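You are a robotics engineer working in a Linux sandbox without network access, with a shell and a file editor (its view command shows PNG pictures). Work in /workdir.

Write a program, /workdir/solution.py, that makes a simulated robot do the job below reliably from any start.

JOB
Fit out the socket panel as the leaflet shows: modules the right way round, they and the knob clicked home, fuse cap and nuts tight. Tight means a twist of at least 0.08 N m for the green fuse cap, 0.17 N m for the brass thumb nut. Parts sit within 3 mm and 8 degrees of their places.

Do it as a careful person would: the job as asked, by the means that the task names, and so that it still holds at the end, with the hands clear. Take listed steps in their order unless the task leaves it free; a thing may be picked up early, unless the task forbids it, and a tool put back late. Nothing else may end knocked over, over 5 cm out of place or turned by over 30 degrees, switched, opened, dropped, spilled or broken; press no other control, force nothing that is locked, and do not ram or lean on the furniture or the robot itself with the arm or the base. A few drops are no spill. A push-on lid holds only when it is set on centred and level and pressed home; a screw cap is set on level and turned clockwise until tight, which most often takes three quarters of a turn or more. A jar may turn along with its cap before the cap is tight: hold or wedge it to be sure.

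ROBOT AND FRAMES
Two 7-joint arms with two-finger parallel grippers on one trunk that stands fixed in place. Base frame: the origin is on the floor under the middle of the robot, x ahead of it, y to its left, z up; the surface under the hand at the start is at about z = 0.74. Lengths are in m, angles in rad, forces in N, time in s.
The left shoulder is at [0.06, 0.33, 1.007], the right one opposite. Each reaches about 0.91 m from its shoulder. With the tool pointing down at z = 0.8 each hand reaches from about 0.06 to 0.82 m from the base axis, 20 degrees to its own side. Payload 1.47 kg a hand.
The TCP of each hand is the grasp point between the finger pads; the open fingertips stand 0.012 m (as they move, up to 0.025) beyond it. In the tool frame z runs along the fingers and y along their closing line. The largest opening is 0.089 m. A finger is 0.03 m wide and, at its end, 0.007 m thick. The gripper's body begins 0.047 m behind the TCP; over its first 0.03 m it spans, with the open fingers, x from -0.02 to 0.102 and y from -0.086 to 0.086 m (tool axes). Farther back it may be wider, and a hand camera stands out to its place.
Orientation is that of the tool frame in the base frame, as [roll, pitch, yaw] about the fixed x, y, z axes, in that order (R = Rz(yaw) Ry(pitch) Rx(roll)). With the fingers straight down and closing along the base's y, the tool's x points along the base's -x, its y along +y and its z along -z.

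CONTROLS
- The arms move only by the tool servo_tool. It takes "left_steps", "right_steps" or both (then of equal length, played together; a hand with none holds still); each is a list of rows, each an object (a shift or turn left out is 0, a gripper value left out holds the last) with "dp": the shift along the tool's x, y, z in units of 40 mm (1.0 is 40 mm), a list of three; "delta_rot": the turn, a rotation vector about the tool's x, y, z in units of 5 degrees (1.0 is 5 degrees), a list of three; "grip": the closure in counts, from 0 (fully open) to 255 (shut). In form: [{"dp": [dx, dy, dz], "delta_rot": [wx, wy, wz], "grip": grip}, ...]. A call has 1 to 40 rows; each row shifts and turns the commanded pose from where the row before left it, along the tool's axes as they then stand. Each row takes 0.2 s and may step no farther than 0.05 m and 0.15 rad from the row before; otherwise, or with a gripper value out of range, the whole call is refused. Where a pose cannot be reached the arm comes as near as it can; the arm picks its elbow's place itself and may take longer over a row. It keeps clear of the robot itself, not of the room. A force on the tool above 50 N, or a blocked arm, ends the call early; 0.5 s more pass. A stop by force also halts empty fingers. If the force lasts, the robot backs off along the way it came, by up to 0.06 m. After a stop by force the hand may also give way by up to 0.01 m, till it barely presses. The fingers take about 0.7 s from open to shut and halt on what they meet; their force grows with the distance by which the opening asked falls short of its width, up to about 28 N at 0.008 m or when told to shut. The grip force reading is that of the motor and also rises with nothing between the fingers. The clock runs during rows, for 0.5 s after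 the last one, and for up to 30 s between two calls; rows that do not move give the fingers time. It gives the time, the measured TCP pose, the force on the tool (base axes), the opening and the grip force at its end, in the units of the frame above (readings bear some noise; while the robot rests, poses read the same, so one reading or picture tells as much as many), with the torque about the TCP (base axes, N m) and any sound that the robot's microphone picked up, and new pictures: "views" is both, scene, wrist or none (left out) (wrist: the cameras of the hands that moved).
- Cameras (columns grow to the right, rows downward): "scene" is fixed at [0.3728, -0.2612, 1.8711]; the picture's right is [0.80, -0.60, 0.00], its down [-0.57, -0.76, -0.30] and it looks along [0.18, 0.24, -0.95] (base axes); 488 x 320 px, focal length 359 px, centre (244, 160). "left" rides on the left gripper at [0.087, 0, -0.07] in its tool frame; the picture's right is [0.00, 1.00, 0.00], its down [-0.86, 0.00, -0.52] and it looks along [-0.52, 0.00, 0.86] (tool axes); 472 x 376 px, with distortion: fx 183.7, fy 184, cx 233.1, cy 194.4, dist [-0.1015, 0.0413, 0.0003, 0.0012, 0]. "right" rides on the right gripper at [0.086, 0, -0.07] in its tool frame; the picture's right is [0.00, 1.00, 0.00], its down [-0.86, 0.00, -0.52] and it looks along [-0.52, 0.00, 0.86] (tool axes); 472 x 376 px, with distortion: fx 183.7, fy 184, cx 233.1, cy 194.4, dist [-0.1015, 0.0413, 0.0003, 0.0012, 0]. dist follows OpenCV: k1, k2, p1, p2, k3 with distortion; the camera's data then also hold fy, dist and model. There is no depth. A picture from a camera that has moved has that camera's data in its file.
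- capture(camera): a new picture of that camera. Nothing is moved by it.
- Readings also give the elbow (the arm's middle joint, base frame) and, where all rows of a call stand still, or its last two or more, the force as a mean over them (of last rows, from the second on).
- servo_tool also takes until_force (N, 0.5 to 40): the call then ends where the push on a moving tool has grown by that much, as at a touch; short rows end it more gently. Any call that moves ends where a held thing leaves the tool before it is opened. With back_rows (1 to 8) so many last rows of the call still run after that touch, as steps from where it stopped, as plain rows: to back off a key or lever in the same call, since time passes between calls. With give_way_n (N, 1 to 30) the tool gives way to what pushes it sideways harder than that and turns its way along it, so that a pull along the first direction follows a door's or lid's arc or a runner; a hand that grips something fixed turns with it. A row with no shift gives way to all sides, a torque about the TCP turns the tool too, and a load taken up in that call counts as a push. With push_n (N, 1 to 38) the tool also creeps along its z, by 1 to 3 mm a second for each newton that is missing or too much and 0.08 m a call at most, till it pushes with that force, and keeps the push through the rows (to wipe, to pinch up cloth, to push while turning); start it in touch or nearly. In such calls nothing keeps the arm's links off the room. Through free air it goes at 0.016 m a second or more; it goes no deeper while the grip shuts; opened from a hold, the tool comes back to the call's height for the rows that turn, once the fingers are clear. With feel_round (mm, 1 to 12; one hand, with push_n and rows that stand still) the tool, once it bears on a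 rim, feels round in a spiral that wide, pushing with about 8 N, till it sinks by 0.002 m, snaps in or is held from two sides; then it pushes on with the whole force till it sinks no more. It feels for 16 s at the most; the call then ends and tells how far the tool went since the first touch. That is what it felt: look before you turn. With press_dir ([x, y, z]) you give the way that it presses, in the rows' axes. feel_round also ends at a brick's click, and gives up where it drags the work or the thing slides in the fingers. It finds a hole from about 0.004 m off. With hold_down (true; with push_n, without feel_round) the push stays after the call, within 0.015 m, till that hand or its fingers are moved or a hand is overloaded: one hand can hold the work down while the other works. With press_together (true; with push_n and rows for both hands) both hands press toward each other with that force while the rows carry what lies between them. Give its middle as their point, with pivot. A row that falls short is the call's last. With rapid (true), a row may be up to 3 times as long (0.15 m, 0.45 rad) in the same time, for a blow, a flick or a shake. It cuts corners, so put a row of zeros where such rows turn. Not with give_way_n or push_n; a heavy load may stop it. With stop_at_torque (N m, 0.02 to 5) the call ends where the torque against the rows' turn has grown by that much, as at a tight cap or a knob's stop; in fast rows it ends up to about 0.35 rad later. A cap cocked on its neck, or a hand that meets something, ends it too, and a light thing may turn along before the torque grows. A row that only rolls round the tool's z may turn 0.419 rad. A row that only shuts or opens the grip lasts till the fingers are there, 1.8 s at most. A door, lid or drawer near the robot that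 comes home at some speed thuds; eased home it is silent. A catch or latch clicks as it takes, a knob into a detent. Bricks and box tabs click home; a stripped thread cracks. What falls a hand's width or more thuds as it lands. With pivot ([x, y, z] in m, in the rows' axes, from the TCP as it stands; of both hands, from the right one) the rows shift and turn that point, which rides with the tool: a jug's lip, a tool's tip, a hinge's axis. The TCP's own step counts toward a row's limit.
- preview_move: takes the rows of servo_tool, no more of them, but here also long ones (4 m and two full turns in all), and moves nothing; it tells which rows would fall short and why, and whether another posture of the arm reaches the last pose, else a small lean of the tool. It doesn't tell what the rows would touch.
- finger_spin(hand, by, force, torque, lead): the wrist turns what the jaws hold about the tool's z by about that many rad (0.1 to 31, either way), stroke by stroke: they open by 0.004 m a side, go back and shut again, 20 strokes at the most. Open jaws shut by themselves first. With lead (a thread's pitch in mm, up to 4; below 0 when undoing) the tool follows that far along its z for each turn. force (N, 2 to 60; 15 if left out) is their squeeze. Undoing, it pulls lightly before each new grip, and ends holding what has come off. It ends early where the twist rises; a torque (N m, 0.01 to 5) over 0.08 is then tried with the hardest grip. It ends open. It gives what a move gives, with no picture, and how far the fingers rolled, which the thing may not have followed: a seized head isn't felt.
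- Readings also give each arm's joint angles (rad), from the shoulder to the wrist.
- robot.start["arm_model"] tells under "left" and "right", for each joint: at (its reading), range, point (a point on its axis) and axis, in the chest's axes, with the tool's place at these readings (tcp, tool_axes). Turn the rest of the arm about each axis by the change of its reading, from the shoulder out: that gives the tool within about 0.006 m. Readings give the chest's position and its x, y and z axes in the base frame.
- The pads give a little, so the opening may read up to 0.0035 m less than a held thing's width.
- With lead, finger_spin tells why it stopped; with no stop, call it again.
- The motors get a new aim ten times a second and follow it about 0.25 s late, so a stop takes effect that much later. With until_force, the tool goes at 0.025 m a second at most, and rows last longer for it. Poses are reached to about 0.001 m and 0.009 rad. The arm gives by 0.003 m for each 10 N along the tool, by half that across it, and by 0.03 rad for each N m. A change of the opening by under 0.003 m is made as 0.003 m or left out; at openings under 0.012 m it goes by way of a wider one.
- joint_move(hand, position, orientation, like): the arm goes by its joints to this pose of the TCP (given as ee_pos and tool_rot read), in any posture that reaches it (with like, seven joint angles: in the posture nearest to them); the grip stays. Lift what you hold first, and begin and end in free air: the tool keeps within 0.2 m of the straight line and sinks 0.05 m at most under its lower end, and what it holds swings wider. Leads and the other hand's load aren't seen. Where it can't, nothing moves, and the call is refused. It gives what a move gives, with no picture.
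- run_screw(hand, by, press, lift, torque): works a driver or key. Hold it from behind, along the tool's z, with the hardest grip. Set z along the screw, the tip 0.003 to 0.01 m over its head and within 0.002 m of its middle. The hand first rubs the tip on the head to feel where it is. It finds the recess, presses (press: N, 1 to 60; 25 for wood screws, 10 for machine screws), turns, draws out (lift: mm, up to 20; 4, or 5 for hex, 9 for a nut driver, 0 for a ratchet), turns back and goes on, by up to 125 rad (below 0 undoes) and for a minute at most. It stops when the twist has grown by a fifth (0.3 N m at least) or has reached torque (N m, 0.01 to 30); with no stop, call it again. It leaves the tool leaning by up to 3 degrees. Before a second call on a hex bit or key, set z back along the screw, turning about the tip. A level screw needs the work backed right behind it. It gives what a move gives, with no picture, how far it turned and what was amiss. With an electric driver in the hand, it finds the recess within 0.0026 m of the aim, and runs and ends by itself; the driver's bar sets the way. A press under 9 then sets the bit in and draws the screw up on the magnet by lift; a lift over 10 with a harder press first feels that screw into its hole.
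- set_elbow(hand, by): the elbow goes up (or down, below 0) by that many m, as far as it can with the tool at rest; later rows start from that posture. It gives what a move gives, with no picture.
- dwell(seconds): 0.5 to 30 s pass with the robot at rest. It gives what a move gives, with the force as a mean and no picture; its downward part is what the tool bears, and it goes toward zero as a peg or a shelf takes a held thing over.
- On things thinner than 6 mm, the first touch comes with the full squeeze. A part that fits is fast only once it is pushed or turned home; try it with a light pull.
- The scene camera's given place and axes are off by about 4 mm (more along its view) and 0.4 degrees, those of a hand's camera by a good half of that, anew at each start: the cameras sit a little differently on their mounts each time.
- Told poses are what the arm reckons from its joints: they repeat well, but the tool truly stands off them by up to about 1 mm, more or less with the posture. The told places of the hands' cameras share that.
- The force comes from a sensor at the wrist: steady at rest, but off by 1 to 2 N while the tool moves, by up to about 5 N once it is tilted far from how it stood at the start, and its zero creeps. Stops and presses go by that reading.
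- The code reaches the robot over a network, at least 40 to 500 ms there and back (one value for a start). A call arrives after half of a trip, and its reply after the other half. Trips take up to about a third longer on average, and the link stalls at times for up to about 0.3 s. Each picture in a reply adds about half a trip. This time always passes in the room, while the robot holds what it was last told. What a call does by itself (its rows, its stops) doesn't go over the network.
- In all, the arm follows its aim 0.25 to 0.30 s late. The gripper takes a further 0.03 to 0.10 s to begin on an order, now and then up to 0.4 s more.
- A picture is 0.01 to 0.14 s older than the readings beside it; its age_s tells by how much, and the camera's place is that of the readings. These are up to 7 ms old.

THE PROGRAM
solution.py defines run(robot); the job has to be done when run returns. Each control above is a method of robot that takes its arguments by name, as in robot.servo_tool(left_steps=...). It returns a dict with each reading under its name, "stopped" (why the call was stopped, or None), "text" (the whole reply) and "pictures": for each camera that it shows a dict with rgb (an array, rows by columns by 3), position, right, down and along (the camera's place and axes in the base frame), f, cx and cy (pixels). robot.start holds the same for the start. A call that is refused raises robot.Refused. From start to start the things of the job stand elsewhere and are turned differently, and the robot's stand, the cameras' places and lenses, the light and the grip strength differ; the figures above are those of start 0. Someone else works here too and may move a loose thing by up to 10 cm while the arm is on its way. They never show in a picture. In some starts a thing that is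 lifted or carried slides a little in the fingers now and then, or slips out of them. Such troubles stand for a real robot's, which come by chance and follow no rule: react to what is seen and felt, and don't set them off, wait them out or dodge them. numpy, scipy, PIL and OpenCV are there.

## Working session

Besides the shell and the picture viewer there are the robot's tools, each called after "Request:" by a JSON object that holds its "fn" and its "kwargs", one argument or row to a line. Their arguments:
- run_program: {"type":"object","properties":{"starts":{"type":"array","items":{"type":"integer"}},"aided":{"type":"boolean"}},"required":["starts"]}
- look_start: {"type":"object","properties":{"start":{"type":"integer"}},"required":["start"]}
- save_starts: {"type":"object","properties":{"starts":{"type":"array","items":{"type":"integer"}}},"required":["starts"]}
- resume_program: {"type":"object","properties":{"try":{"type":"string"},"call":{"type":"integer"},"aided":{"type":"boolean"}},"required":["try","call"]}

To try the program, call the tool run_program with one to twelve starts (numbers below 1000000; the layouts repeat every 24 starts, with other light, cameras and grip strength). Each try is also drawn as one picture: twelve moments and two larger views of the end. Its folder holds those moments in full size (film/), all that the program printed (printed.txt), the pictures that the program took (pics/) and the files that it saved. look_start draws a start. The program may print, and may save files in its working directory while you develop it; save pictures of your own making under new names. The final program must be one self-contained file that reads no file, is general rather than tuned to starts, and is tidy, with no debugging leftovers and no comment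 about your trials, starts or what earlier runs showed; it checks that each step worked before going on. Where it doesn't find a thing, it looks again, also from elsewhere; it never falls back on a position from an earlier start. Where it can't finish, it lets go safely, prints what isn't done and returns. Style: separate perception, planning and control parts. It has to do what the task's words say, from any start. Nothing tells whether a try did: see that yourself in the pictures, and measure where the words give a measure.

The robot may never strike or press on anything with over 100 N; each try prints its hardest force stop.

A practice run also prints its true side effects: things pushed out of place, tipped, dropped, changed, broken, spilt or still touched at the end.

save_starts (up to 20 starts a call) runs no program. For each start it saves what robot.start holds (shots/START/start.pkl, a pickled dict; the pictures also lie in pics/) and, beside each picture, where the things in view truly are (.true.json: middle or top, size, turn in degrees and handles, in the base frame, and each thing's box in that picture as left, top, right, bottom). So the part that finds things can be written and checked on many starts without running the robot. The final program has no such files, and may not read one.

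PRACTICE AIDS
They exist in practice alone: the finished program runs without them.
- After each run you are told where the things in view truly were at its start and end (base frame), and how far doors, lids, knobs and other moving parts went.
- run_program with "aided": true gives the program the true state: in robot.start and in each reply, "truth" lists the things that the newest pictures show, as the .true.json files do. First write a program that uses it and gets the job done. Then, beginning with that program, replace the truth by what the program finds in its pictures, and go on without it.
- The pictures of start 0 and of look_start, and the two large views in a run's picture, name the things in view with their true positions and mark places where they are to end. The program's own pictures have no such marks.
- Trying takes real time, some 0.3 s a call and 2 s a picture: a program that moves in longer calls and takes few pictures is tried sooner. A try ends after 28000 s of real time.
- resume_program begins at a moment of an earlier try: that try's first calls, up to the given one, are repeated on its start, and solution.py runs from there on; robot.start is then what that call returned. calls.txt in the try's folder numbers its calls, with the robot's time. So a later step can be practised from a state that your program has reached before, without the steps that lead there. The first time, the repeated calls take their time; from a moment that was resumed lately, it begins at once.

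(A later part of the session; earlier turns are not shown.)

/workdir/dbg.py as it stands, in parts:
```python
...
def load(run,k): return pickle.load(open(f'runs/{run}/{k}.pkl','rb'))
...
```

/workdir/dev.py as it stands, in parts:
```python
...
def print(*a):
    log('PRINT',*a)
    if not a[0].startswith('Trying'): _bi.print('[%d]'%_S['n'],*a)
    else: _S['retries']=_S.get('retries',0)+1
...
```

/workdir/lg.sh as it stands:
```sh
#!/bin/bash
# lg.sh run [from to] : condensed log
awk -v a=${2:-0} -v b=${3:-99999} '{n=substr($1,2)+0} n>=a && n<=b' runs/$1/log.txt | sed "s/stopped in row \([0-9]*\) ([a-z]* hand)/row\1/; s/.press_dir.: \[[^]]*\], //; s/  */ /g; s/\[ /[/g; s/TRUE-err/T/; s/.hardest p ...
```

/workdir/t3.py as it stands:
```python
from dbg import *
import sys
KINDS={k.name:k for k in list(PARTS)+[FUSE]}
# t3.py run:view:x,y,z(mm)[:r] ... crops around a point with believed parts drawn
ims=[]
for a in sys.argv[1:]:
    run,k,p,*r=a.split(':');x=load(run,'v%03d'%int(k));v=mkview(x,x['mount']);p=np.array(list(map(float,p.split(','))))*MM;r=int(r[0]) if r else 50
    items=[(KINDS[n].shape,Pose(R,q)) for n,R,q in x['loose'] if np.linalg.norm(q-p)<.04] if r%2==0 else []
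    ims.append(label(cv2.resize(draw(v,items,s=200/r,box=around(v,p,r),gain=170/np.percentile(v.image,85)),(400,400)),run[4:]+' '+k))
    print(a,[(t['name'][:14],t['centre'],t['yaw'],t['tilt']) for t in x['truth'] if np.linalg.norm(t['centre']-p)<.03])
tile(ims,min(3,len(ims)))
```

```bash
cd /workdir && python3 t3.py 027_start27:32:517,352,750:120 027_start27:33:517,352,750:120 027_start27:4:517,352,750:90 027_start27:5:517,352,750:90 027_start27:46:517,352,750:120 027_start27:2:517,352,750:90; cat st.py tplan.py; cat dev.py
```

```text
027_start27:32:517,352,750:120 [('amber pilot li', [0.516, 0.343, 0.749], -21.0, 90)]
027_start27:33:517,352,750:120 [('amber pilot li', [0.516, 0.343, 0.749], -21.0, 90)]
027_start27:4:517,352,750:90 [('amber pilot li', [0.516, 0.343, 0.749], -21.0, 90)]
027_start27:5:517,352,750:90 [('amber pilot li', [0.516, 0.343, 0.749], -21.0, 90)]
027_start27:46:517,352,750:120 [('amber pilot li', [0.516, 0.343, 0.749], -21.0, 90)]
027_start27:2:517,352,750:90 [('amber pilot li', [0.516, 0.343, 0.749], -21.0, 90)]
from dbg import *
import sol,glob,io,zlib,re
G=vars(sol);NAMED={k:v for k,v in G.items() if isinstance(v,(Kind,Shape))};NAMED.update({'seat%d'%i:s for i,s in enumerate(LEAFLET)});NAMED['standbody']=FUSE_STAND.body
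KINDS={k.name:k for k in list(PARTS)+[FUSE]}
class U(pickle.Unpickler):
    def persistent_load(s,k): return None if k in('robot','view') else G[k[6:]] if k.startswith('class:') else NAMED[k]
def job_at(run,call):
    fs=sorted(glob.glob(f'runs/{run}/state*.bin'),key=lambda f:int(f.split('_')[-1][:-4]));f=[f for f in fs if int(f.split('_')[-1][:-4])<=call][-1]
    return U(io.BytesIO(zlib.decompress(open(f,'rb').read()))).load()
def bench_at(run,call,x):
    b=job_at(run,call).bench;b.loose=[Part(KINDS[n],Pose(R,p),sure=True) for n,R,p in x['loose']];return b
def drops(run):
    L=open(f'runs/{run}/log.txt').read().split('\n')
    for i,l in enumerate(L):
        m=re.search(r'^\[(\d+) .*DROPPED (.*) at \[(.*)\]',l)
        if m:
            ids=[int(re.search(r' view (\d+)',q).group(1)) for q in L[i:i+60] if ' view ' in q][:3]
            X=[load(run,'v%03d'%k) for k in ids];b=bench_at(run,int(m.group(1)),X[0])
            yield int(m.group(1)),KINDS[m.group(2)],b,b.panel(np.array(m.group(3).split(),float)*MM),[mkview(x,x['mount']) for x in X],X[-1]['truth'],ids
def terr(part,truth):
    c=part.pose(part.kind.shape.centre);t=min(truth,key=lambda t:np.linalg.norm(t['centre']-c));return '%s %s tilt%d'%(t['name'][:12],((c-t['centre'])*1000).round(),t['tilt'])
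from tsur import *
def desc(m,part):
    a=part.pose*m.grasp.hold;b=m.end*m.grasp.hold;s=m.grasp.side
    f=lambda q:'(%d,%d tw%d ln%d)'%(q.p[0]*100,q.p[1]*100,twist(s,q)/DEG,round(np.arcsin(q.R[2,0])/DEG))
    return '%s%s%s w%d+%d g%.2f->%s%s %.2f'%(s[0].upper(),f(a),'ask' if m.grasp.askew else '',m.grasp.width*1000+.5,(m.grasp.opening-m.grasp.width)*500,m.grasp.cost,f(b),'FIT' if m.seats else '',m.cost)
if __name__=='__main__':
  for r in sys.argv[1:]:
    vs,P,T=survey(r)
    b=Bench(P);b.find_parts(dict(PARTS),vs,P.p,1.5);b.find_surroundings(vs);print(r,len(b.loose))
    for seat in LEAFLET:
        if seat.kind is FUSE:
            st=b.of_kind(FUSE_STAND)[0];b.loose.remove(st);b.fixtures.append((FUSE_STAND.body,st.pose));b.loose.append(Part(FUSE,st.pose*FUSE_IN_STAND))
        if not b.of_kind(seat.kind): print('missing',seat);continue
        part=b.of_kind(seat.kind)[0];out=[];t0=time.time()
        for k in range(4):
            room=Room(b,part);m=plan_move(part,seat,room)
            if m is None: out.append('NONE');break
            out.append(desc(m,part));part.pose=m.end
            if m.seats: break
        b.loose.remove(part);b.fitted.append((seat.kind,seat.pose));print(' ',seat.kind.name[:8],'%.1fs'%(time.time()-t0),' | '.join(out))


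# ---------------- development hooks ----------------
DEV=dict(go_on=True)
import time as _time, pickle as _pickle, traceback as _tb, builtins as _bi
np.set_printoptions(precision=1,suppress=True,linewidth=200)
_L=open('log.txt','w');_S=dict(n=0,clock=0,truth=[],views=0,t0=_time.time(),elbow=9,job=None)
def log(*a): _bi.print('[%d %.0fs]'%(_S['n'],_S['clock']),*a,file=_L,flush=True)
def print(*a):
    log('PRINT',*a)
    if not a[0].startswith('Trying'): _bi.print('[%d]'%_S['n'],*a)
    else: _S['retries']=_S.get('retries',0)+1
def fp(q): return '(%.1f %.1f %.1f tw%.0f ln%.0f)'%(*(q.p*1000),yaw_of(q)/DEG,np.arcsin(np.clip(q.R[2,0],-1,1))/DEG)
def dp(a,b): return 'd%s r%s'%((a.p-b.p)*1000,(turn_vector(a.R@b.R.T)/DEG).round(2).tolist())
class _Robot:
    def __init__(s,r): s._r=r;s.start=r.start;s.Refused=r.Refused
    def __getattr__(s,name):
        def call(**k):
            try: o=getattr(s._r,name)(**k)
            except s.Refused as e:
                log('REFUSED',name,e,np.degrees(k.get('like',[])).round());raise
            if name=='joint_move' and np.abs(np.array(o[k['hand']+'_joint angles'])-k['like']).max()>.15: log('POSTURE-DIFF',np.degrees(k['like']).round())
            _S['n']+=1;_S['clock']=o.get('clock',_S['clock'])
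            if o.get('truth'): _S['truth']=o['truth']
            if 'right_elbow' in o and o['right_elbow'][0]>.12: _S['elbow']=min(_S['elbow'],o['right_elbow'][1])
            side=k.get('hand') or k.get('camera') or ('left' if 'left_steps' in k else 'right')
            ex=[l for l in o['text'].split('\n') if l and not l.startswith(('left_','right_','chest','clock','left joints','right joints','hardest','stops so far'))];ex=[l.split('; the commanded')[0].replace('the force on the tool changed by as much as was asked','TOUCH').replace('it sank and bears again, or is held from two sides','SANK').replace('tool went since the first touch','went') for l in ex]
            if name!='capture':
                log('   ',name[:5],side[0],len(k.get(side+'_steps',[])),{a:b for a,b in k.items() if 'steps' not in a and a not in('hand','like','orientation','position')} or '','p',np.array(o[side+'_ee_pos'])*1000,'F',np.array(o[side+'_ft_force']),*(['Tz',o[side+'_ft_torque'][2],'G',o[side+'_grip_force']] if 'stop_at_torque' in k else []),'w%.1f'%(o[side+'_gripper_width']*1000),'q',np.round(np.degrees(o[side+'_joint angles'])).astype(int),ex or '')
            return o
        return call
def _wrap(owner,name,after=None,before=None):
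    f=owner[name] if isinstance(owner,dict) else getattr(owner,name)
    def g(*a,**k):
        c=before(*a,**k) if before else None
        r=f(*a,**k)
        if after: after(r,c,*a,**k)
        return r
    if isinstance(owner,dict): owner[name]=g
    else: setattr(owner,name,g)
def _true(c):
    T=[t for t in _S['truth'] if np.linalg.norm(np.array(t['centre'])-c)<.02]
    if not T: return ''
    t=min(T,key=lambda t:np.linalg.norm(np.array(t['centre'])-c));return 'TRUE-err %s yaw %s tilt %s foot %s'%((c-t['centre'])*1000,t['yaw'],t['tilt'],t['foot_top_z'][0])
def _save(r,c,arm):
    r.id=_S['views'];_S['views']+=1;job=_S['job'];log('  view',r.id,arm.side)
    _pickle.dump(dict(pic=dict(rgb=r.image.astype(np.uint8),position=r.told.p,right=r.told.R[:,0],down=r.told.R[:,1],along=r.told.R[:,2],f=r.focal[0],fy=r.focal[1],cx=r.middle[0]+.5,cy=r.middle[1]+.5,dist=r.dist),p=r.tool.p,R=r.tool.R,w=arm.opening,mount=arm.mount,cam=arm.side,truth=_S['truth'],
        panel=job.bench and (job.bench.panel.R,job.bench.panel.p),loose=job.bench and [(p.kind.name,p.pose.R,p.pose.p) for p in job.bench.loose],done=len(job.done)),open('v%03d.pkl'%r.id,'wb'))
_wrap(Arm,'look',_save)
_wrap(Job,'__init__',lambda r,c,s,robot:_S.update(job=s))
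_wrap(Job,'fill',before=lambda s,seat:log('=====',seat,'real %.0f'%(_time.time()-_S['t0'])))
_wrap(Job,'survey',lambda r,c,s:log('SURVEY',s.bench.panel.p*1000,[(a.mount[:3]*1000,a.mount[3:]/DEG) for a in s.arms.values()],len(s.bench.loose),[(p.kind.name,'%.2f'%p.match+('' if p.sure else 'u')+('' if p.upright else 'L'),int(p.centre[0]*100),int(p.centre[1]*100)) for p in s.bench.loose]))
_wrap(Job,'search',lambda r,c,s,kind,near=None:log('SEARCHED',kind.name,s.bench.fuse_in_stand if kind is FUSE else '',[('%.2f'%p.match,'P'*p.perched,p.centre*1000,_true(p.pose(kind.shape.centre))) for p in s.bench.of_kind(kind)]))
G=globals()
_wrap(Bench,'perches',lambda r,c,s,kind,views,near:log('PERCHES',[('%.2f'%p.match,(p.centre*1000).round()) for p in r[:4]]))
_wrap(G,'examine_perched',lambda r,c,kind,place,views:log('PERCHED %.2f'%r.match,r.centre*1000,'tilt %.0f'%(angle_between(r.pose.R[:,2],EZ)/DEG),_true(r.pose(kind.shape.centre))))
_wrap(G,'plan_move',lambda m,c,part,*a:m and log('PLAN',m.grasp.side,fp(part.pose*m.grasp.hold),'w%.0f/%.0f'%(m.grasp.width*1000,m.grasp.opening*1000),'askew' if m.grasp.askew else '','->',m.end and fp(m.end*m.grasp.hold),'SEATS' if m.seats else 'relay','%.2f'%m.cost))
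_wrap(G,'find_again',lambda r,c,part,view,*a:log('AGAIN',r,'%.2f/%.2f'%(edge_match(part.kind.body,part.pose,[view]),colour_match(part.kind,part.pose,[view])),dp(part.pose,c),_true(part.pose(part.kind.shape.centre))),lambda part,view,*a:part.pose)
_wrap(G,'orient',lambda r,c,part:_S['job'].bench and part in _S['job'].bench.loose and log('ORIENT',part.sure,part.pose.R[:,2],part.pose.R[:,0]))
_wrap(G,'find_held',lambda r,c,kind,e,view:log('HELD %.2f'%edge_match(kind.shape,r,[view]),'tool d',view.tool.R.T@(r(kind.body.centre)-e(kind.body.centre))*1000,'r',view.tool.R.T@turn_vector(r.R@e.R.T)/DEG,_true(r(kind.shape.centre))))
_wrap(Bench,'locate_panel',lambda r,c,s,view,near,*a:log('PANEL',(r(near)-s.panel(near))*1000,'%.2f'%(turn_vector(r.R@s.panel.R.T)[2]/DEG)))
_wrap(Arm,'trim',lambda r,c,s,goal,*a,**k:log('TRIM',c,'->',dp(s.pose,goal)),lambda s,goal,*a,**k:dp(s.pose,goal))
_wrap(Job,'stroke',lambda r,c,s,part,grasp,seat,turned,*a:log('STROKE %.2f +%.2f'%(turned,r[0]),r[1]))
_wrap(Job,'offer',lambda r,c,s,part,grasp,*a:log('OFFERED',dp(s.arms[grasp.side].pose,r)))
import io as _io,zlib as _z,base64 as _b64
_NAMED={k:v for k,v in G.items() if isinstance(v,(Kind,Shape))};_NAMED.update({'seat%d'%i:s for i,s in enumerate(LEAFLET)});_NAMED['standbody']=FUSE_STAND.body
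_IDS={id(v):k for k,v in _NAMED.items()}
class _P(_pickle.Pickler):
    def persistent_id(s,o):
        if id(o) in _IDS: return _IDS[id(o)]
        if isinstance(o,_Robot): return 'robot'
        if isinstance(o,View): return 'view'
        if isinstance(o,type) and G.get(o.__name__) is o: return 'class:'+o.__name__
class _U(_pickle.Unpickler):
    def persistent_load(s,k): return s.robot if k=='robot' else None if k=='view' else G[k[6:]] if k.startswith('class:') else _NAMED[k]
def _keep(job):
    f=_io.BytesIO();_P(f,2).dump(job);open('state%02d_%d.bin'%(len(job.done),_S['n']),'wb').write(_z.compress(f.getvalue()))
_fill=Job.fill
def _fill2(s,seat):
    if seat in s.done: return
    try: _keep(s)
    except Exception as e: log('keep failed',repr(e))
    try: _fill(s,seat)
    except GivenUp as e:
        if not DEV.get('go_on'): raise
        print('SKIP',e);_S['skips']=_S.get('skips',0)+1
        if _S['skips']>1: raise
        try: s.recover([])
        except Exception as e: print('recover failed',e)
Job.fill=_fill2
_run=run
def _resume(blob,n):
    def init(s,robot):
        u=_U(_io.BytesIO(_z.decompress(_b64.b64decode(blob))));u.robot=robot;s.__dict__.update(u.load().__dict__);_S.update(job=s,n=n)
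        for p in s.bench.loose: p.views=[]
        s.random=np.random.default_rng(0)
    Job.__init__=init;Job.survey=lambda s:None
def run(robot):
    try: _run(_Robot(robot))
    except Exception: print(_tb.format_exc()[-900:])
    _bi.print('done',len(_S['job'].done),'calls',_S['n'],'views',_S['views'],'clock',_S['clock'],'real %.0f'%(_time.time()-_S['t0']),'elbow y',_S['elbow'],'retries',_S.get('retries'))
```

View /workdir/v/a.png

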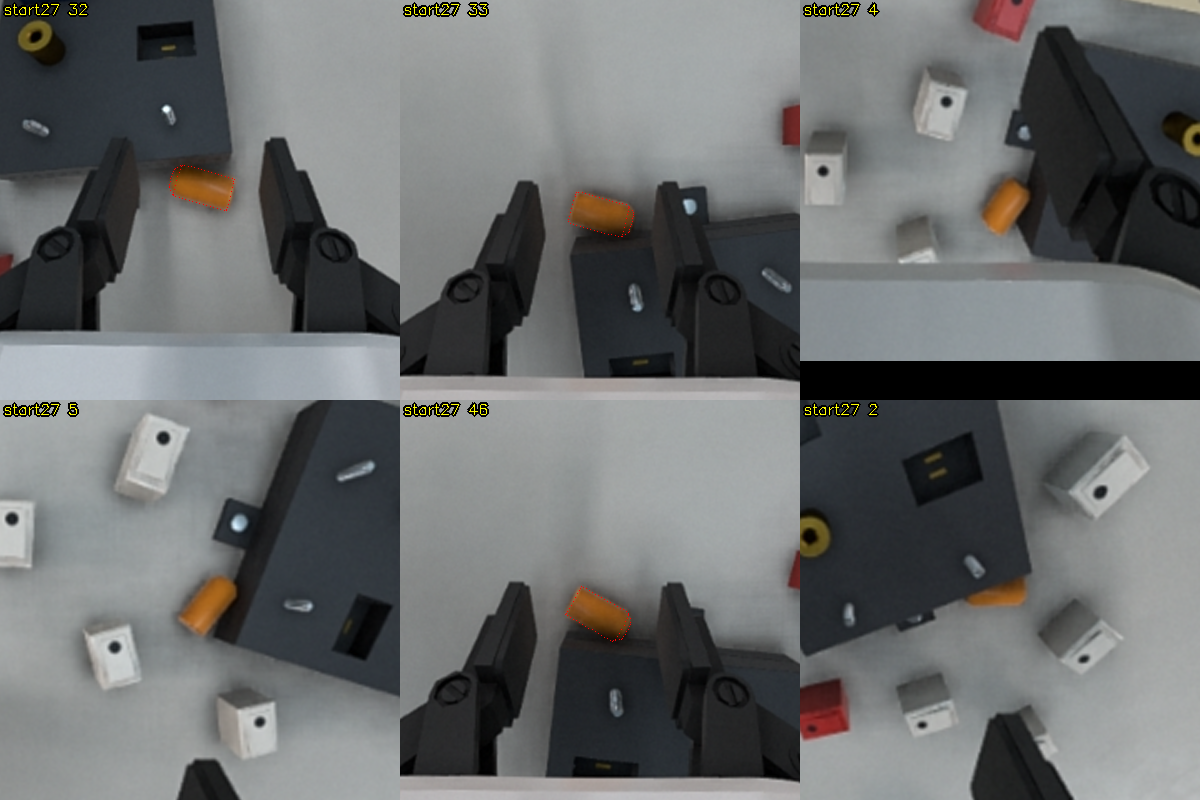

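```bash
cd /workdir && grep -n "PRINT\|SEARCHED\|PLAN\|PERCH" runs/027_start31/log.txt | awk -F'[[ ]' '$2>=515' | sed 's/array//g; s/TRUE-err/T/g; s/  */ /g' | cut -c1-250
```

```text
777:[520 1014s] PLAN left (766.0 15.3 782.0 tw2 ln20) w13/27 -> (682.4 12.2 782.0 tw0 ln20) relay 1.24
792:[531 1031s] PRINT Trying again: the left arm was stopped in row 1 (left hand): the held thing left the tool.
807:[541 1050s] SEARCHED wide plate [('0.77', '', ([681.9, 12.5, 756. ]), 'T [-1.1 0.5 -0. ] yaw -90.0 tilt 0 foot 0.752')]
808:[541 1050s] PLAN left (681.9 12.5 775.2 tw270 ln-0) w56/70 -> (595.4 20.1 793.2 tw-90 ln0) SEATS 0.39
840:[562 1090s] PLAN right (772.7 -242.4 769.0 tw13 ln10) w25/39 -> (399.4 -2.5 769.0 tw45 ln10) relay 1.07
854:[571 1107s] PRINT Trying again: the right arm was stopped in row 2 (right hand): the held thing left the tool.
866:[579 1123s] SEARCHED thumb nut [('0.60', '', ([ 921.7, -284.1, 746.5]), ''), ('0.54', '', ([ 851.8, -203.5, 746.5]), ''), ('0.47', '', ([ 823.6, -270. , 746.5]), ''), ('0.62', '', ([ 778.7, -293.8, 746.5]), 'T [-0.3 1.2 0.5] yaw -61.0 tilt 180 fo
867:[579 1123s] PLAN right (775.2 -293.7 769.0 tw-1 ln10) w25/39 -> (398.5 -0.9 769.0 tw15 ln10) relay 1.07
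880:[588 1139s] PRINT Trying again: the right arm was stopped (right hand): the held thing left the tool.
892:[596 1154s] SEARCHED thumb nut [('0.60', '', ([ 921.7, -284.1, 746.5]), ''), ('0.54', '', ([ 851.8, -203.5, 746.5]), ''), ('0.47', '', ([ 823.6, -270. , 746.5]), ''), ('0.54', '', ([ 745.3, -217.2, 746.5]), 'T [-0.7 0.8 0.5] yaw -79.0 tilt 180 fo
893:[596 1154s] PLAN right (745.3 -217.2 768.3 tw15 ln0) w25/39 -> (528.5 -169.9 806.3 tw15 ln-0) SEATS 0.05
963:[642 1285s] PLAN right (845.2 -215.2 769.3 tw61 ln50) w25/39 -> (378.7 -11.6 769.3 tw120 ln50) relay 1.82
991:[664 1322s] PLAN right (372.8 0.8 768.3 tw45 ln-0) w25/39 -> (595.5 -169.9 806.3 tw90 ln0) SEATS 0.03
1063:[712 1459s] PLAN right (820.1 -270.0 770.4 tw-0 ln20) w25/39 -> (398.5 -0.0 770.4 tw0 ln20) relay 1.13
1077:[722 1476s] PRINT Trying again: the right arm was stopped (right hand): the held thing left the tool.
1094:[733 1496s] SEARCHED thumb nut [('0.60', '', ([ 921.7, -284.1, 746.5]), ''), ('0.67', '', ([ 753.2, -154.9, 746.5]), '')]
1095:[733 1496s] PLAN right (749.8 -155.8 769.0 tw14 ln10) w25/39 -> (399.4 -2.5 769.0 tw45 ln10) relay 1.06
1120:[752 1527s] PLAN left (402.4 0.7 768.3 tw-45 ln-0) w25/39 -> (528.4 210.1 806.3 tw-15 ln-0) SEATS 0.01
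1134:[761 1543s] PRINT Trying again: the left arm was stopped in row 1 (left hand): the held thing left the tool.
1151:[772 1563s] SEARCHED thumb nut [('0.60', '', ([ 921.7, -284.1, 746.5]), ''), ('0.66', '', ([401.8, 0.9, 746.5]), '')]
1152:[772 1563s] PLAN left (401.8 0.9 768.3 tw-46 ln-0) w25/39 -> (528.4 210.1 806.3 tw15 ln0) SEATS 0.01
1166:[782 1581s] PRINT Trying again: the left arm was stopped (left hand): the held thing left the tool.
1182:[792 1598s] PERCHES [('0.44', ([ 600., -204., 752.])), ('0.38', ([ 530., -150., 803.])), ('0.34', ([ 586., -147., 798.])), ('0.32', ([ 522., -210., 747.]))]
1194:[799 1616s] PERCHED 0.02 [ 594.3 -207.4 743.8] tilt 164 
1206:[806 1632s] PERCHED 0.22 [ 525.4 -163. 802.1] tilt 162 T [-3.6 7. 18.1] yaw -83.0 tilt 180 foot 0.778
1218:[813 1648s] PERCHED 0.22 [ 590.5 -158.9 800.3] tilt 67 
1259:[839 1697s] PERCHES [('0.20', ([ 599., -194., 752.])), ('0.17', ([ 521., -194., 752.])), ('0.13', ([ 593., -156., 803.])), ('0.10', ([530., 105., 793.]))]
1273:[847 1717s] PERCHED 0.02 [ 593.7 -200.1 743.1] tilt 151 
1283:[853 1732s] PERCHED 0.02 [ 510.8 -184.9 743.5] tilt 157 
1294:[860 1747s] PERCHED 0.41 [ 595.5 -168.2 790.3] tilt 9 
1295:[860 1747s] SEARCHED thumb nut [('0.60', '', ([ 921.7, -284.1, 746.5]), '')]
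1296:[860 1747s] PLAN right (908.7 -287.7 769.3 tw15 ln50) w25/39 -> (378.7 -11.6 769.3 tw120 ln50) relay 1.65
1326:[884 1786s] PLAN left (372.2 0.1 768.3 tw-45 ln-0) w25/39 -> (528.4 210.1 806.3 tw-45 ln0) SEATS 0.01
1340:[893 1804s] PRINT Trying again: the left arm was stopped in row 2 (left hand): the held thing left the tool.
1357:[904 1826s] SEARCHED thumb nut [('0.64', '', ([370.7, 0.9, 746.5]), '')]
1358:[904 1826s] PLAN left (370.7 0.9 768.3 tw-45 ln-0) w25/39 -> (528.4 210.1 806.3 tw45 ln0) SEATS 0.02
1469:[978 2019s] PERCHES [('0.20', ([ 527., -195., 752.])), ('0.16', ([ 608., -196., 747.])), ('0.14', ([525., 235., 752.])), ('0.14', ([ 532., -153., 803.]))]
1482:[987 2043s] PERCHED 0.02 [ 530.4 -187.4 742.7] tilt 27 
1495:[996 2060s] PERCHED 0.02 [ 596.5 -199. 741.5] tilt 130 
1514:[1007 2087s] PERCHED 0.02 [519.4 225.1 748.6] tilt 123 
1515:[1007 2087s] SEARCHED thumb nut []
1554:[1032 2133s] PERCHES [('0.18', ([533., 198., 803.])), ('0.16', ([527., 235., 752.])), ('0.13', ([ 600., -194., 752.])), ('0.11', ([ 593., -156., 803.]))]
1566:[1039 2153s] PERCHED 0.33 [529.4 208. 789.9] tilt 137 
1580:[1049 2176s] PERCHED 0.02 [526.6 222.4 741.5] tilt 151 
1592:[1056 2196s] PERCHED 0.02 [ 604.1 -204.1 751.8] tilt 109 
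1593:[1056 2196s] SEARCHED thumb nut []
1634:[1082 2245s] PERCHES [('0.18', ([ 527., -195., 752.])), ('0.15', ([ 608., -197., 752.])), ('0.15', ([523., 235., 752.])), ('0.14', ([ 533., -154., 803.]))]
1646:[1090 2262s] PERCHED 0.02 [ 529.2 -186.6 740.7] tilt 29 
1660:[1100 2286s] PERCHED 0.02 [ 604.6 -206.7 742.9] tilt 103 
1672:[1107 2302s] PERCHED 0.02 [519.3 228.1 743.2] tilt 102 
1673:[1107 2302s] SEARCHED thumb nut []
1674:[1107 2302s] PRINT SKIP the thumb nut was not found
1678:[1109 2309s] PRINT Not fitted: thumb nut.
```

```bash
cd /workdir && grep -n -B3 -A3 "above\|blocked\|50 N" runs/027_start29/log.txt runs/027_start27/log.txt | grep -v TRIM | cut -c1-260 | head -40
```

```text
runs/027_start29/log.txt-503-[346 582s]     joint l 0  p [529.7 105.1 841.4] F [ 0.2 -0.1  0.4] w0.0 q [ 25  19   1 115   0  46  -4] 
runs/027_start29/log.txt-505-[347 585s]     servo l 13 {'until_force': 3} p [529.5 105.6 814.1] F [ 0.2 -0.2  1.1] w0.0 q [ 25  21   1 116   0  43  -4] ['stopped in row 12 (left hand): TOUCH']
runs/027_start29/log.txt:506:[348 587s]     servo l 13 {'press_dir': [-0.0, -0.0036, 1.0], 'push_n': 38, 'give_way_n': 2} p [530.8 105.  811.8] F [-0.7 -0.3  1.7] w0.0 q [ 24  22   1 116   0  42  -4] ['heard: snap', 'stopped in row 4 (left hand): the force on 
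runs/027_start29/log.txt-507-[349 589s]     servo l 8 {'press_dir': [-0.0, -0.0036, 1.0], 'push_n': 1, 'give_way_n': 1} p [531.  105.1 811.8] F [-0.1 -0.4  1. ] w0.0 q [ 24  22   1 116   0  42  -4] 
runs/027_start29/log.txt-508-[350 590s]     servo l 3  p [530.7 104.4 857.4] F [ 0.1 -0.4  0.3] w0.0 q [ 24  17   1 114   0  49  -4] 
runs/027_start29/log.txt-509-[350 590s] ===== the red switch at 142 mm in the narrow row real 558
--
runs/027_start27/log.txt-72-[47 101s]     servo l 13 {'until_force': 4} p [602.3 149.6 812.2] F [-0.3  0.5 -0.3] w42.2 q [ 17  30   1 103  -1  47  19] ['stopped in row 6 (left hand): TOUCH']
runs/027_start27/log.txt-73-[47 101s] OFFERED d[-0.  -0.1 14.5] r[0.03, -0.17, -0.11]
runs/027_start27/log.txt-74-[48 114s]     servo l 5 {'press_dir': [-0.003, 0.0006, 1.0], 'push_n': 10, 'feel_round': 4} p [603.2 150.3 802.5] F [-1.1  0.5  1.5] w42.2 q [ 16  32   2 101   0  48  18] ['the left went: [0.0012, 0.0005, -0.0058]', 'stopped in row 
runs/027_start27/log.txt:75:[49 118s]     servo l 13 {'press_dir': [0.026, -0.0106, 0.9996], 'push_n': 38, 'give_way_n': 2} p [603.5 150.  795.1] F [ 0.   0.  -0.5] w42.2 q [ 17  32   1 103  -1  45  19] ['stopped in row 13 (left hand): the force on the tool pa
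runs/027_start27/log.txt-76-[50 121s]     servo l 13 {'press_dir': [-0.002, -0.0036, 1.0], 'push_n': 38, 'give_way_n': 2} p [603.5 149.8 795. ] F [-0.5  0.8 35.9] w42.2 q [ 17  32   1 103  -1  45  19] 
runs/027_start27/log.txt-77-[51 123s]     servo l 8 {'press_dir': [-0.003, -0.0006, 1.0], 'push_n': 1, 'give_way_n': 1} p [603.  149.9 795.3] F [ 3.8 -1.6  0.7] w42.2 q [ 17  31   1 104  -1  43  19] 
runs/027_start27/log.txt-78-[52 125s]     servo l 1  p [602.7 149.8 795.3] F [-0.1 -0.1  0.4] w48.6 q [ 17  31   1 104  -1  43  19] 
```

```bash
cd /workdir && ALL=1 ./lg.sh 027_start31 776 786 | grep -v TRIM | cut -c1-200; grep -h "HELD" runs/027_start31/log.txt | sed 's/TRUE.*//; s/  */ /g' | tr '\n' ';' | cut -c1-2500; echo; tail -5 runs/027_start31/printed.txt | cut -c1-1500; ls runs/027_start31/film
```

```text
776 l 2 p [402. 1.1 783.9] F [-0.5 0.5 -0.1] w38.8 
777 l 4 {uf: 5} p [402.1 1. 768.1] F [-0.5 0.3 -0.4] w38.8 
778 l 1 p [402.1 1. 768.2] F [-0.5 0.1 -0.1] w24.9 
779 l 2 p [402.1 0.9 797.9] F [-0.2 0.4 -1. ] w24.9 
780 l 2 p [402.4 0.3 823.9] F [-0.4 0.4 -0.6] w24.9 
781 joint l 0 p [444.1 45.9 829.1] F [-0.4 0.3 -0.8] w24.9 
782 joint l 0 p [478.4 95.5 835.7] F [-0.4 0.3 -0.3] w0.0 [stopped (left hand): the held thing left the tool]
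782 PRINT Trying again: the left arm was stopped (left hand): the held thing left the tool.
783 l 2 p [478.4 95. 865.9] F [-0.5 0.6 -0.2] w0.0 
784 l 1 p [478.4 95. 865.5] F [-0.5 0.5 -0.3] w88.7 
785 joint l 0 p [487.9 91. 911.9] F [-0.1 0.1 -0.1] w88.7 
786 view 94 left
[44 102s] HELD 0.52 tool d [-0. -0.3 0. ] r [-0. 0. -0.] ;[64 139s] HELD 0.51 tool d [-0.2 0. -0. ] r [-0. 0. 0.] ;[86 188s] HELD 0.53 tool d [-0.2 -0.2 2. ] r [ 0. 0. -0.] ;[108 227s] HELD 0.44 tool d [ 0.2 -0.2 0. ] r [-0. -0. -0.] ;[132 269s] HELD 0.52 tool d [ 0.2 -0.3 -0. ] r [ 0. -0. -0.] ;[174 349s] HELD 0.47 tool d [-0.7 0. 0. ] r [-0. -0. 0.] ;[200 398s] HELD 0.43 tool d [-0.1 -0.1 0. ] r [-0. 0. -0.] ;[218 431s] HELD 0.47 tool d [-0.1 0. 0. ] r [ 0. -0. -0.] ;[244 479s] HELD 0.45 tool d [0.7 0.1 0. ] r [-0. 0. 0.] ;[262 513s] HELD 0.48 tool d [-0.1 -0.1 -0. ] r [ 0. -0. -0.] ;[285 554s] HELD 0.46 tool d [ 0.1 -0.2 0. ] r [-0. -0. -0.] ;[309 596s] HELD 0.52 tool d [-0.2 -0. 0. ] r [ 0. 0. -0.] ;[327 629s] HELD 0.60 tool d [-0.2 -0.3 0. ] r [-0. 0. -0.] ;[344 660s] HELD 0.46 tool d [0.2 0. 0. ] r [ 0. -0. 0.] ;[374 710s] HELD 0.41 tool d [-0.9 -0.2 0. ] r [ 0. 0. -0.] ;[391 743s] HELD 0.53 tool d [-0.4 -0.2 0. ] r [-0. 0. -0.] ;[410 775s] HELD 0.43 tool d [ 0. -0.2 0. ] r [-0. -0. -0.] ;[437 840s] HELD 0.37 tool d [-2.1 -0.1 0. ] r [-0. 0. -0.] ;[459 880s] HELD 0.44 tool d [0. 0. 0.] r [0. 0. 0.] ;[481 916s] HELD 0.37 tool d [ 0.3 -0.2 0. ] r [-0. -0. -0.] ;[512 1000s] HELD 0.75 tool d [-0.3 -0.5 -0.3] r [ 0. -0.2 0. ] ;[554 1073s] HELD 0.64 tool d [-0.6 0.1 0.6] r [-0.1 -0. 0.1] ;[609 1175s] HELD 0.37 tool d [ 0.9 -0. 0. ] r [0. 0. 0.] ;[660 1314s] HELD 0.68 tool d [ 0.6 -0.4 -0. ] r [-0. -0. -0.] ;[679 1344s] HELD 0.45 tool d [ 0.2 -0.2 -0. ] r [-0. -0. 0.] ;[748 1519s] HELD 0.51 tool d [-0.3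 -0.2 0. ] r [-0. -0. -0.] ;[880 1778s] HELD 0.66 tool d [ 0.2 -0.4 -0. ] r [-0. 0. -0.] ;[918 1847s] HELD 0.38 tool d [ 0.3 -0.2 0. ] r [-0. -0. -0.] ;

[1107] SKIP the thumb nut was not found
[1109] Not fitted: thumb nut.
done 19 calls 1109 views 198 clock 2308.7 real 1887 elbow y -0.3741 retries 8
00_0s.png
01_54s.png
02_123s.png
03_207s.png
04_326s.png
05_500s.png
06_806s.png
07_998s.png
08_1236s.png
09_1524s.png
10_1878s.png
11_2309s.png
```

View /workdir/runs/027_start31/film.png

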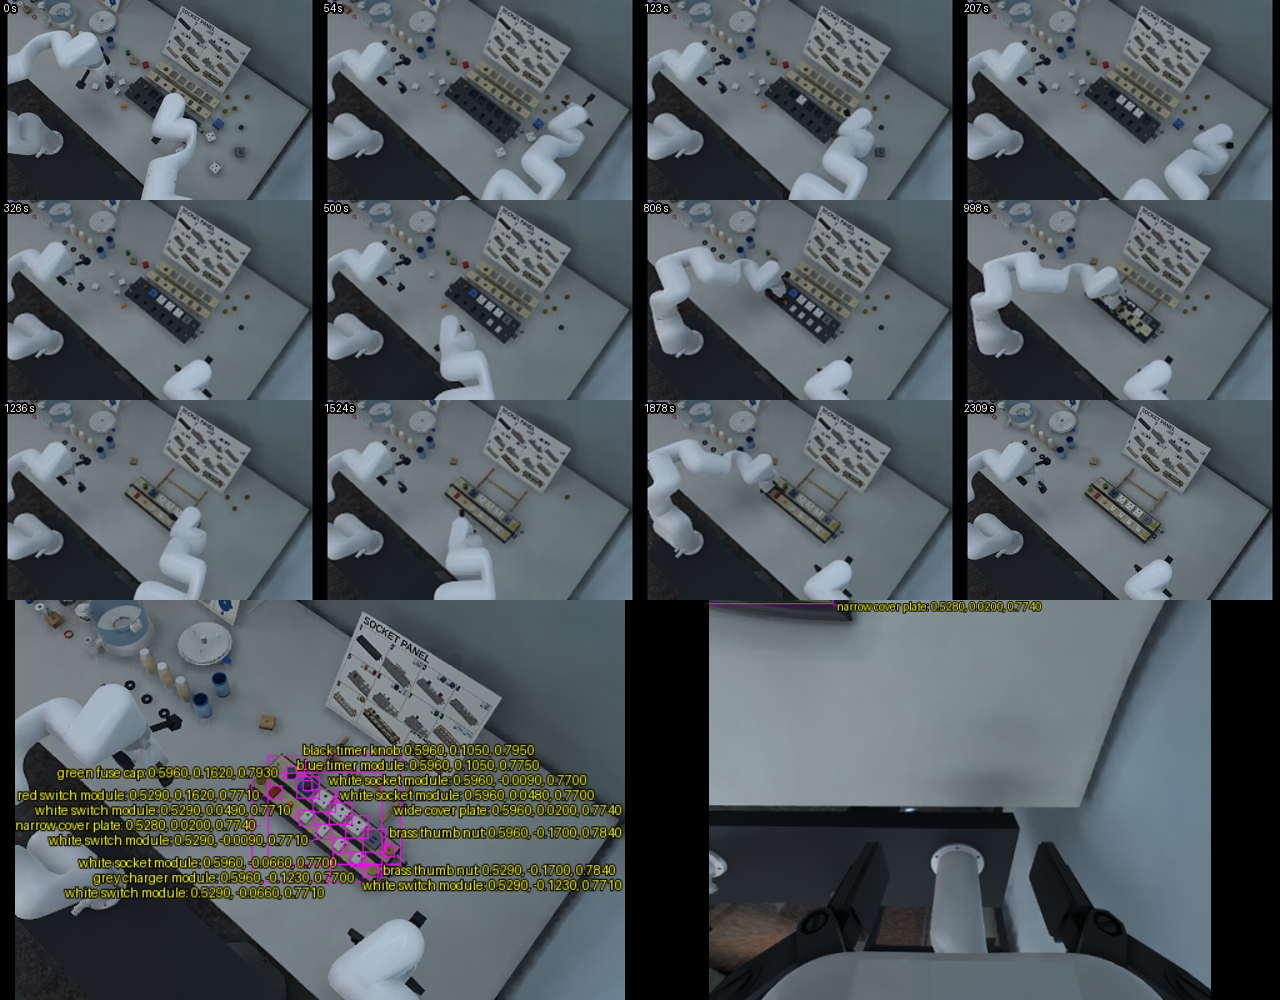

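```bash
cd /workdir && cat > e.py <<'E'
from dbg import *
import cv2
ims=[]
for k in (94,95,96):
    x=load('027_start31','v%03d'%k);im=x['pic']['rgb'];ims.append(np.clip(im*(170/np.percentile(im,85)),0,255).astype(np.uint8))
s=cv2.imread('runs/027_start31/film/11_2309s.png')[:,:,::-1];print(s.shape)
top=np.hstack(ims);s=np.clip(cv2.resize(s,(top.shape[1],int(top.shape[1]*s.shape[0]/s.shape[1])),interpolation=cv2.INTER_CUBIC)*1.5,0,255).astype(np.uint8)
cv2.imwrite('v/a.png',np.vstack([top,s[:700]])[:,:,::-1])
E
python3 e.py; cat src/29_bench.py
```

```text
(400, 640, 3)


# The free part of the bench top, in the panel's frame: a wall bounds it on the right.
BENCH_LOW, BENCH_HIGH = np.array([-0.32, -0.595]), np.array([0.48, 0.6])
MAP = Grid(2 * MM, (0.1, -0.85), (1.15, 0.95))


class Bench:
    """What is known of the bench: the panel with what is fitted to it, the loose parts, and the rest."""

    def __init__(self, panel):
        self.panel = panel
        self.fitted, self.loose, self.fixtures = [], [], []
        self.rack, self.fuse_in_stand = None, True
        far, left, _ = np.moveaxis(panel.inverse()(MAP.at_height(TABLE_Z)), -1, 0)
        self.on_bench = far > BENCH_LOW[0]
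        self.leaflet_area = (far > 0.27) & (np.abs(left) < 0.31)
        self.walls = np.where(left < BENCH_LOW[1], 2.0, TABLE_Z)
        self._set_clutter(TABLE_Z + 0.06 + 0.05 * (left > 0.45))

    def _set_clutter(self, heights):
        """The leaflet leans back, so behind its foot the clutter rises as a ramp."""
        behind = np.logical_or.accumulate(self.leaflet_area & (heights > TABLE_Z + MM), axis=0)
        ramp = TABLE_Z + 0.01 + 2.7 * MAP.cell * behind.cumsum(axis=0)
        self.clutter = np.where(behind, ramp, np.where(self.on_bench, heights, TABLE_Z)).astype(np.float32)

    def assembly(self):
        """The shapes of the panel and of what is fitted to it, with their poses in the panel's frame."""
        return [(PANEL, Pose()), (PANEL_FITTINGS, Pose())] + [(kind.shape, pose) for kind, pose in self.fitted]

    def shapes(self, without=None):
        return ([(shape, self.panel * pose) for shape, pose in self.assembly()] + self.fixtures
                + [(part.kind.shape, part.pose) for part in self.loose if part is not without])

    def heights(self, without=None):
        """The height of all known things over each cell of the map."""
        heights = self.walls.astype(np.float32)
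        tops = [pose(solid.corners) for shape, pose in self.shapes(without) for solid in shape.solids]
        for corners in sorted(tops, key=lambda c: c[:, 2].max()):
            cv2.fillConvexPoly(heights, MAP.outline(corners), float(corners[:, 2].max()), shift=4)
        return heights

    def view_of(self, part, view):
        """The view, knowing of the things that stand between its camera and the part."""
        around = part.centre + (part.pose(part.kind.skin) - part.centre) * (1.6, 1.6, 1)
        return view.behind([(shape, pose) for shape, pose in self.shapes(part) if shape is not RACK and any(
            solid.hides(pose.inverse()(around), pose.inverse()(view.eye)).any() for solid in shape.solids)])

    def of_kind(self, kind):
        return [part for part in self.loose if part.kind is kind]

    def sees_fuse_in_stand(self, views):
        for stand in self.of_kind(FUSE_STAND):
            pose = stand.pose * FUSE_IN_STAND
            near = [view.behind([(FUSE_STAND.body, stand.pose)]) for view in best_views(pose(FUSE.shape.high), views)]
            self.fuse_in_stand = slide_search(FUSE.body, pose, near, MM, MM)[0] > 0.26
        return self.fuse_in_stand

    def _grid(self, cell):
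        """A grid over the free part of the bench, and the heights of the known things on it."""
        grid = Grid(cell, self.panel.p[:2] + BENCH_LOW, self.panel.p[:2] + BENCH_HIGH)
        return grid, self.heights()[MAP.index(grid.xy)]

    def _is_new(self, part):
        """Whether the part is not one of the known ones, nor inside one; a thick part may lie in a plate's window."""
        thickness = part.kind.size.min()
        for other in self.loose + [Part(kind, self.panel * pose) for kind, pose in self.fitted]:
            if other.kind is part.kind and np.linalg.norm(other.centre - part.centre) < 22 * MM:
                return False
            outside = (other.kind.solids[0].planes @ np.r_[other.pose.inverse()(part.centre), 1]).max()
            if outside < 0.3 * thickness and not (other.kind in PLATES and thickness > other.kind.size[2]):
                return False
        return True

    def find_parts(self, wanted, views, near, radius):
        """Adds what the views show of the wanted parts within radius of near; tells whether they show any.

        wanted maps each kind to its number.
        """
        def possible(places):
            far, left, _ = np.moveaxis(self.panel.inverse()(places), -1, 0)
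            cells, off_leaflet = MAP.index(places), (far < 0.3) | (np.abs(left) > 0.2)
            free = np.where(self.leaflet_area[cells], off_leaflet, self.clutter[cells] < TABLE_Z + 0.115)
            return free & (np.linalg.norm((places - near)[..., :2], axis=-1) < radius)

        (grid, heights), found, known = self._grid(2.5 * MM), [], len(self.loose)
        for kind, count in wanted.items():
            if kind in PLATES:
                others = [known for known in self.shapes() if any(known[0] is plate.shape for plate in PLATES)]
                found.append(find_plate(kind, views, (TABLE_Z + RACK.high[2], TABLE_Z), others))
            elif kind is FUSE:
                fine, tops = self._grid(1.5 * MM)
                bare = np.maximum(tops, self.clutter[MAP.index(fine.xy)]) < TABLE_Z + MM
                bare &= possible(fine.at_height(TABLE_Z))
                found += [finder(views, fine, self.shapes(), bare) for finder in (find_lying_fuse, find_standing_fuse)]
            else:
                places = [place for place in sightings(kind, views, grid, TABLE_Z)
                          if heights[grid.index(place)] < place[2] and possible(place)]
                found += [examine(kind, place, views, TABLE_Z) for place in places[:14 + 5 * count]]
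        for part in sorted((part for part in found if part), key=lambda part: -part.match):
            if part.match > FAIR_MATCH and self._is_new(part) and len(self.of_kind(part.kind)) < wanted[part.kind]:
                if not part.sure:
                    orient(part)
                if part.match > GOOD_MATCH or (part.sure and part.kind.marks):
                    self.loose.append(part)
        return len(self.loose) > known

    def perches(self, kind, views, near):
        """Parts of the kind as they seem to lie on or beside the known things about the point near, best first."""
        grid, heights = self._grid(2 * MM)
        beside = ndimage.maximum_filter(heights, round(0.05 / grid.cell))
        tiles = (np.indices(grid.shape) % 6 == 0).all(axis=0) & (beside > TABLE_Z + MM) & (beside < 1)
        floors = heights, ndimage.maximum_filter(heights, round(kind.size.min() / grid.cell))
        places = np.unique(np.vstack([np.dstack([grid.xy, floor])[tiles] for floor in floors]), axis=0)
        masks = {view: cv2.GaussianBlur(np.float32(likeness(kind, view.colours())), (0, 0), 2) for view in views}
        shares = blend(places + 0.7 * kind.size.min() * EZ, views, lambda view, pixels: sample(masks[view], pixels))
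        ranks = np.minimum(shares, 0.3) - 1.5 * np.linalg.norm((places - near)[:, :2], axis=1)
        places = [places[k] for k in np.argsort(-ranks) if shares[k] > 0.08][:60]
        found = [examine(kind, place + 0.5 * kind.size.min() * EZ, views, place[2]) for place in places]
        best = []
        for part in sorted((part for part in found if part), key=lambda part: -part.match):
            if self._is_new(part) and all(np.linalg.norm(part.centre - other.centre) > 0.025 for other in best):
                best.append(part)
        return best

    def find_perched(self, guess, views):
        """Adds the part that close views show perched about where the guess is; tells whether they do."""
        part = examine_perched(guess.kind, guess.centre, [self.view_of(guess, view) for view in views])
        if part.match > 0.28 and self._is_new(part):
            self.loose.append(part)
        return part in self.loose

    def find_surroundings(self, views):
        """Places the rack under the narrow plate and maps whatever else stands on the bench."""
        for plate in self.of_kind(NARROW_PLATE):
            self.rack = level_pose(*plate.pose.p[:2], TABLE_Z, heading(plate.pose.R[:, 0]))
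            self.fixtures.append((RACK, self.rack))
        coarse = Grid(4 * MM, MAP.low, MAP.xy[-1, -1] + MM)
        heights = ndimage.grey_opening(clutter_heights(views, self.shapes(), coarse), size=3)
        self._set_clutter(heights[coarse.index(MAP.xy)])

    def locate_panel(self, view, near, radius):
        """The panel's pose as one close view shows it around a point, which is given in the panel's frame."""
        shape = Shape.joined(self.assembly()[:1] + self.assembly()[2:], near, radius)
        return fit_pose(shape, self.panel, [view], level_spread(1.5 * MM, 0.3 * DEG))
```

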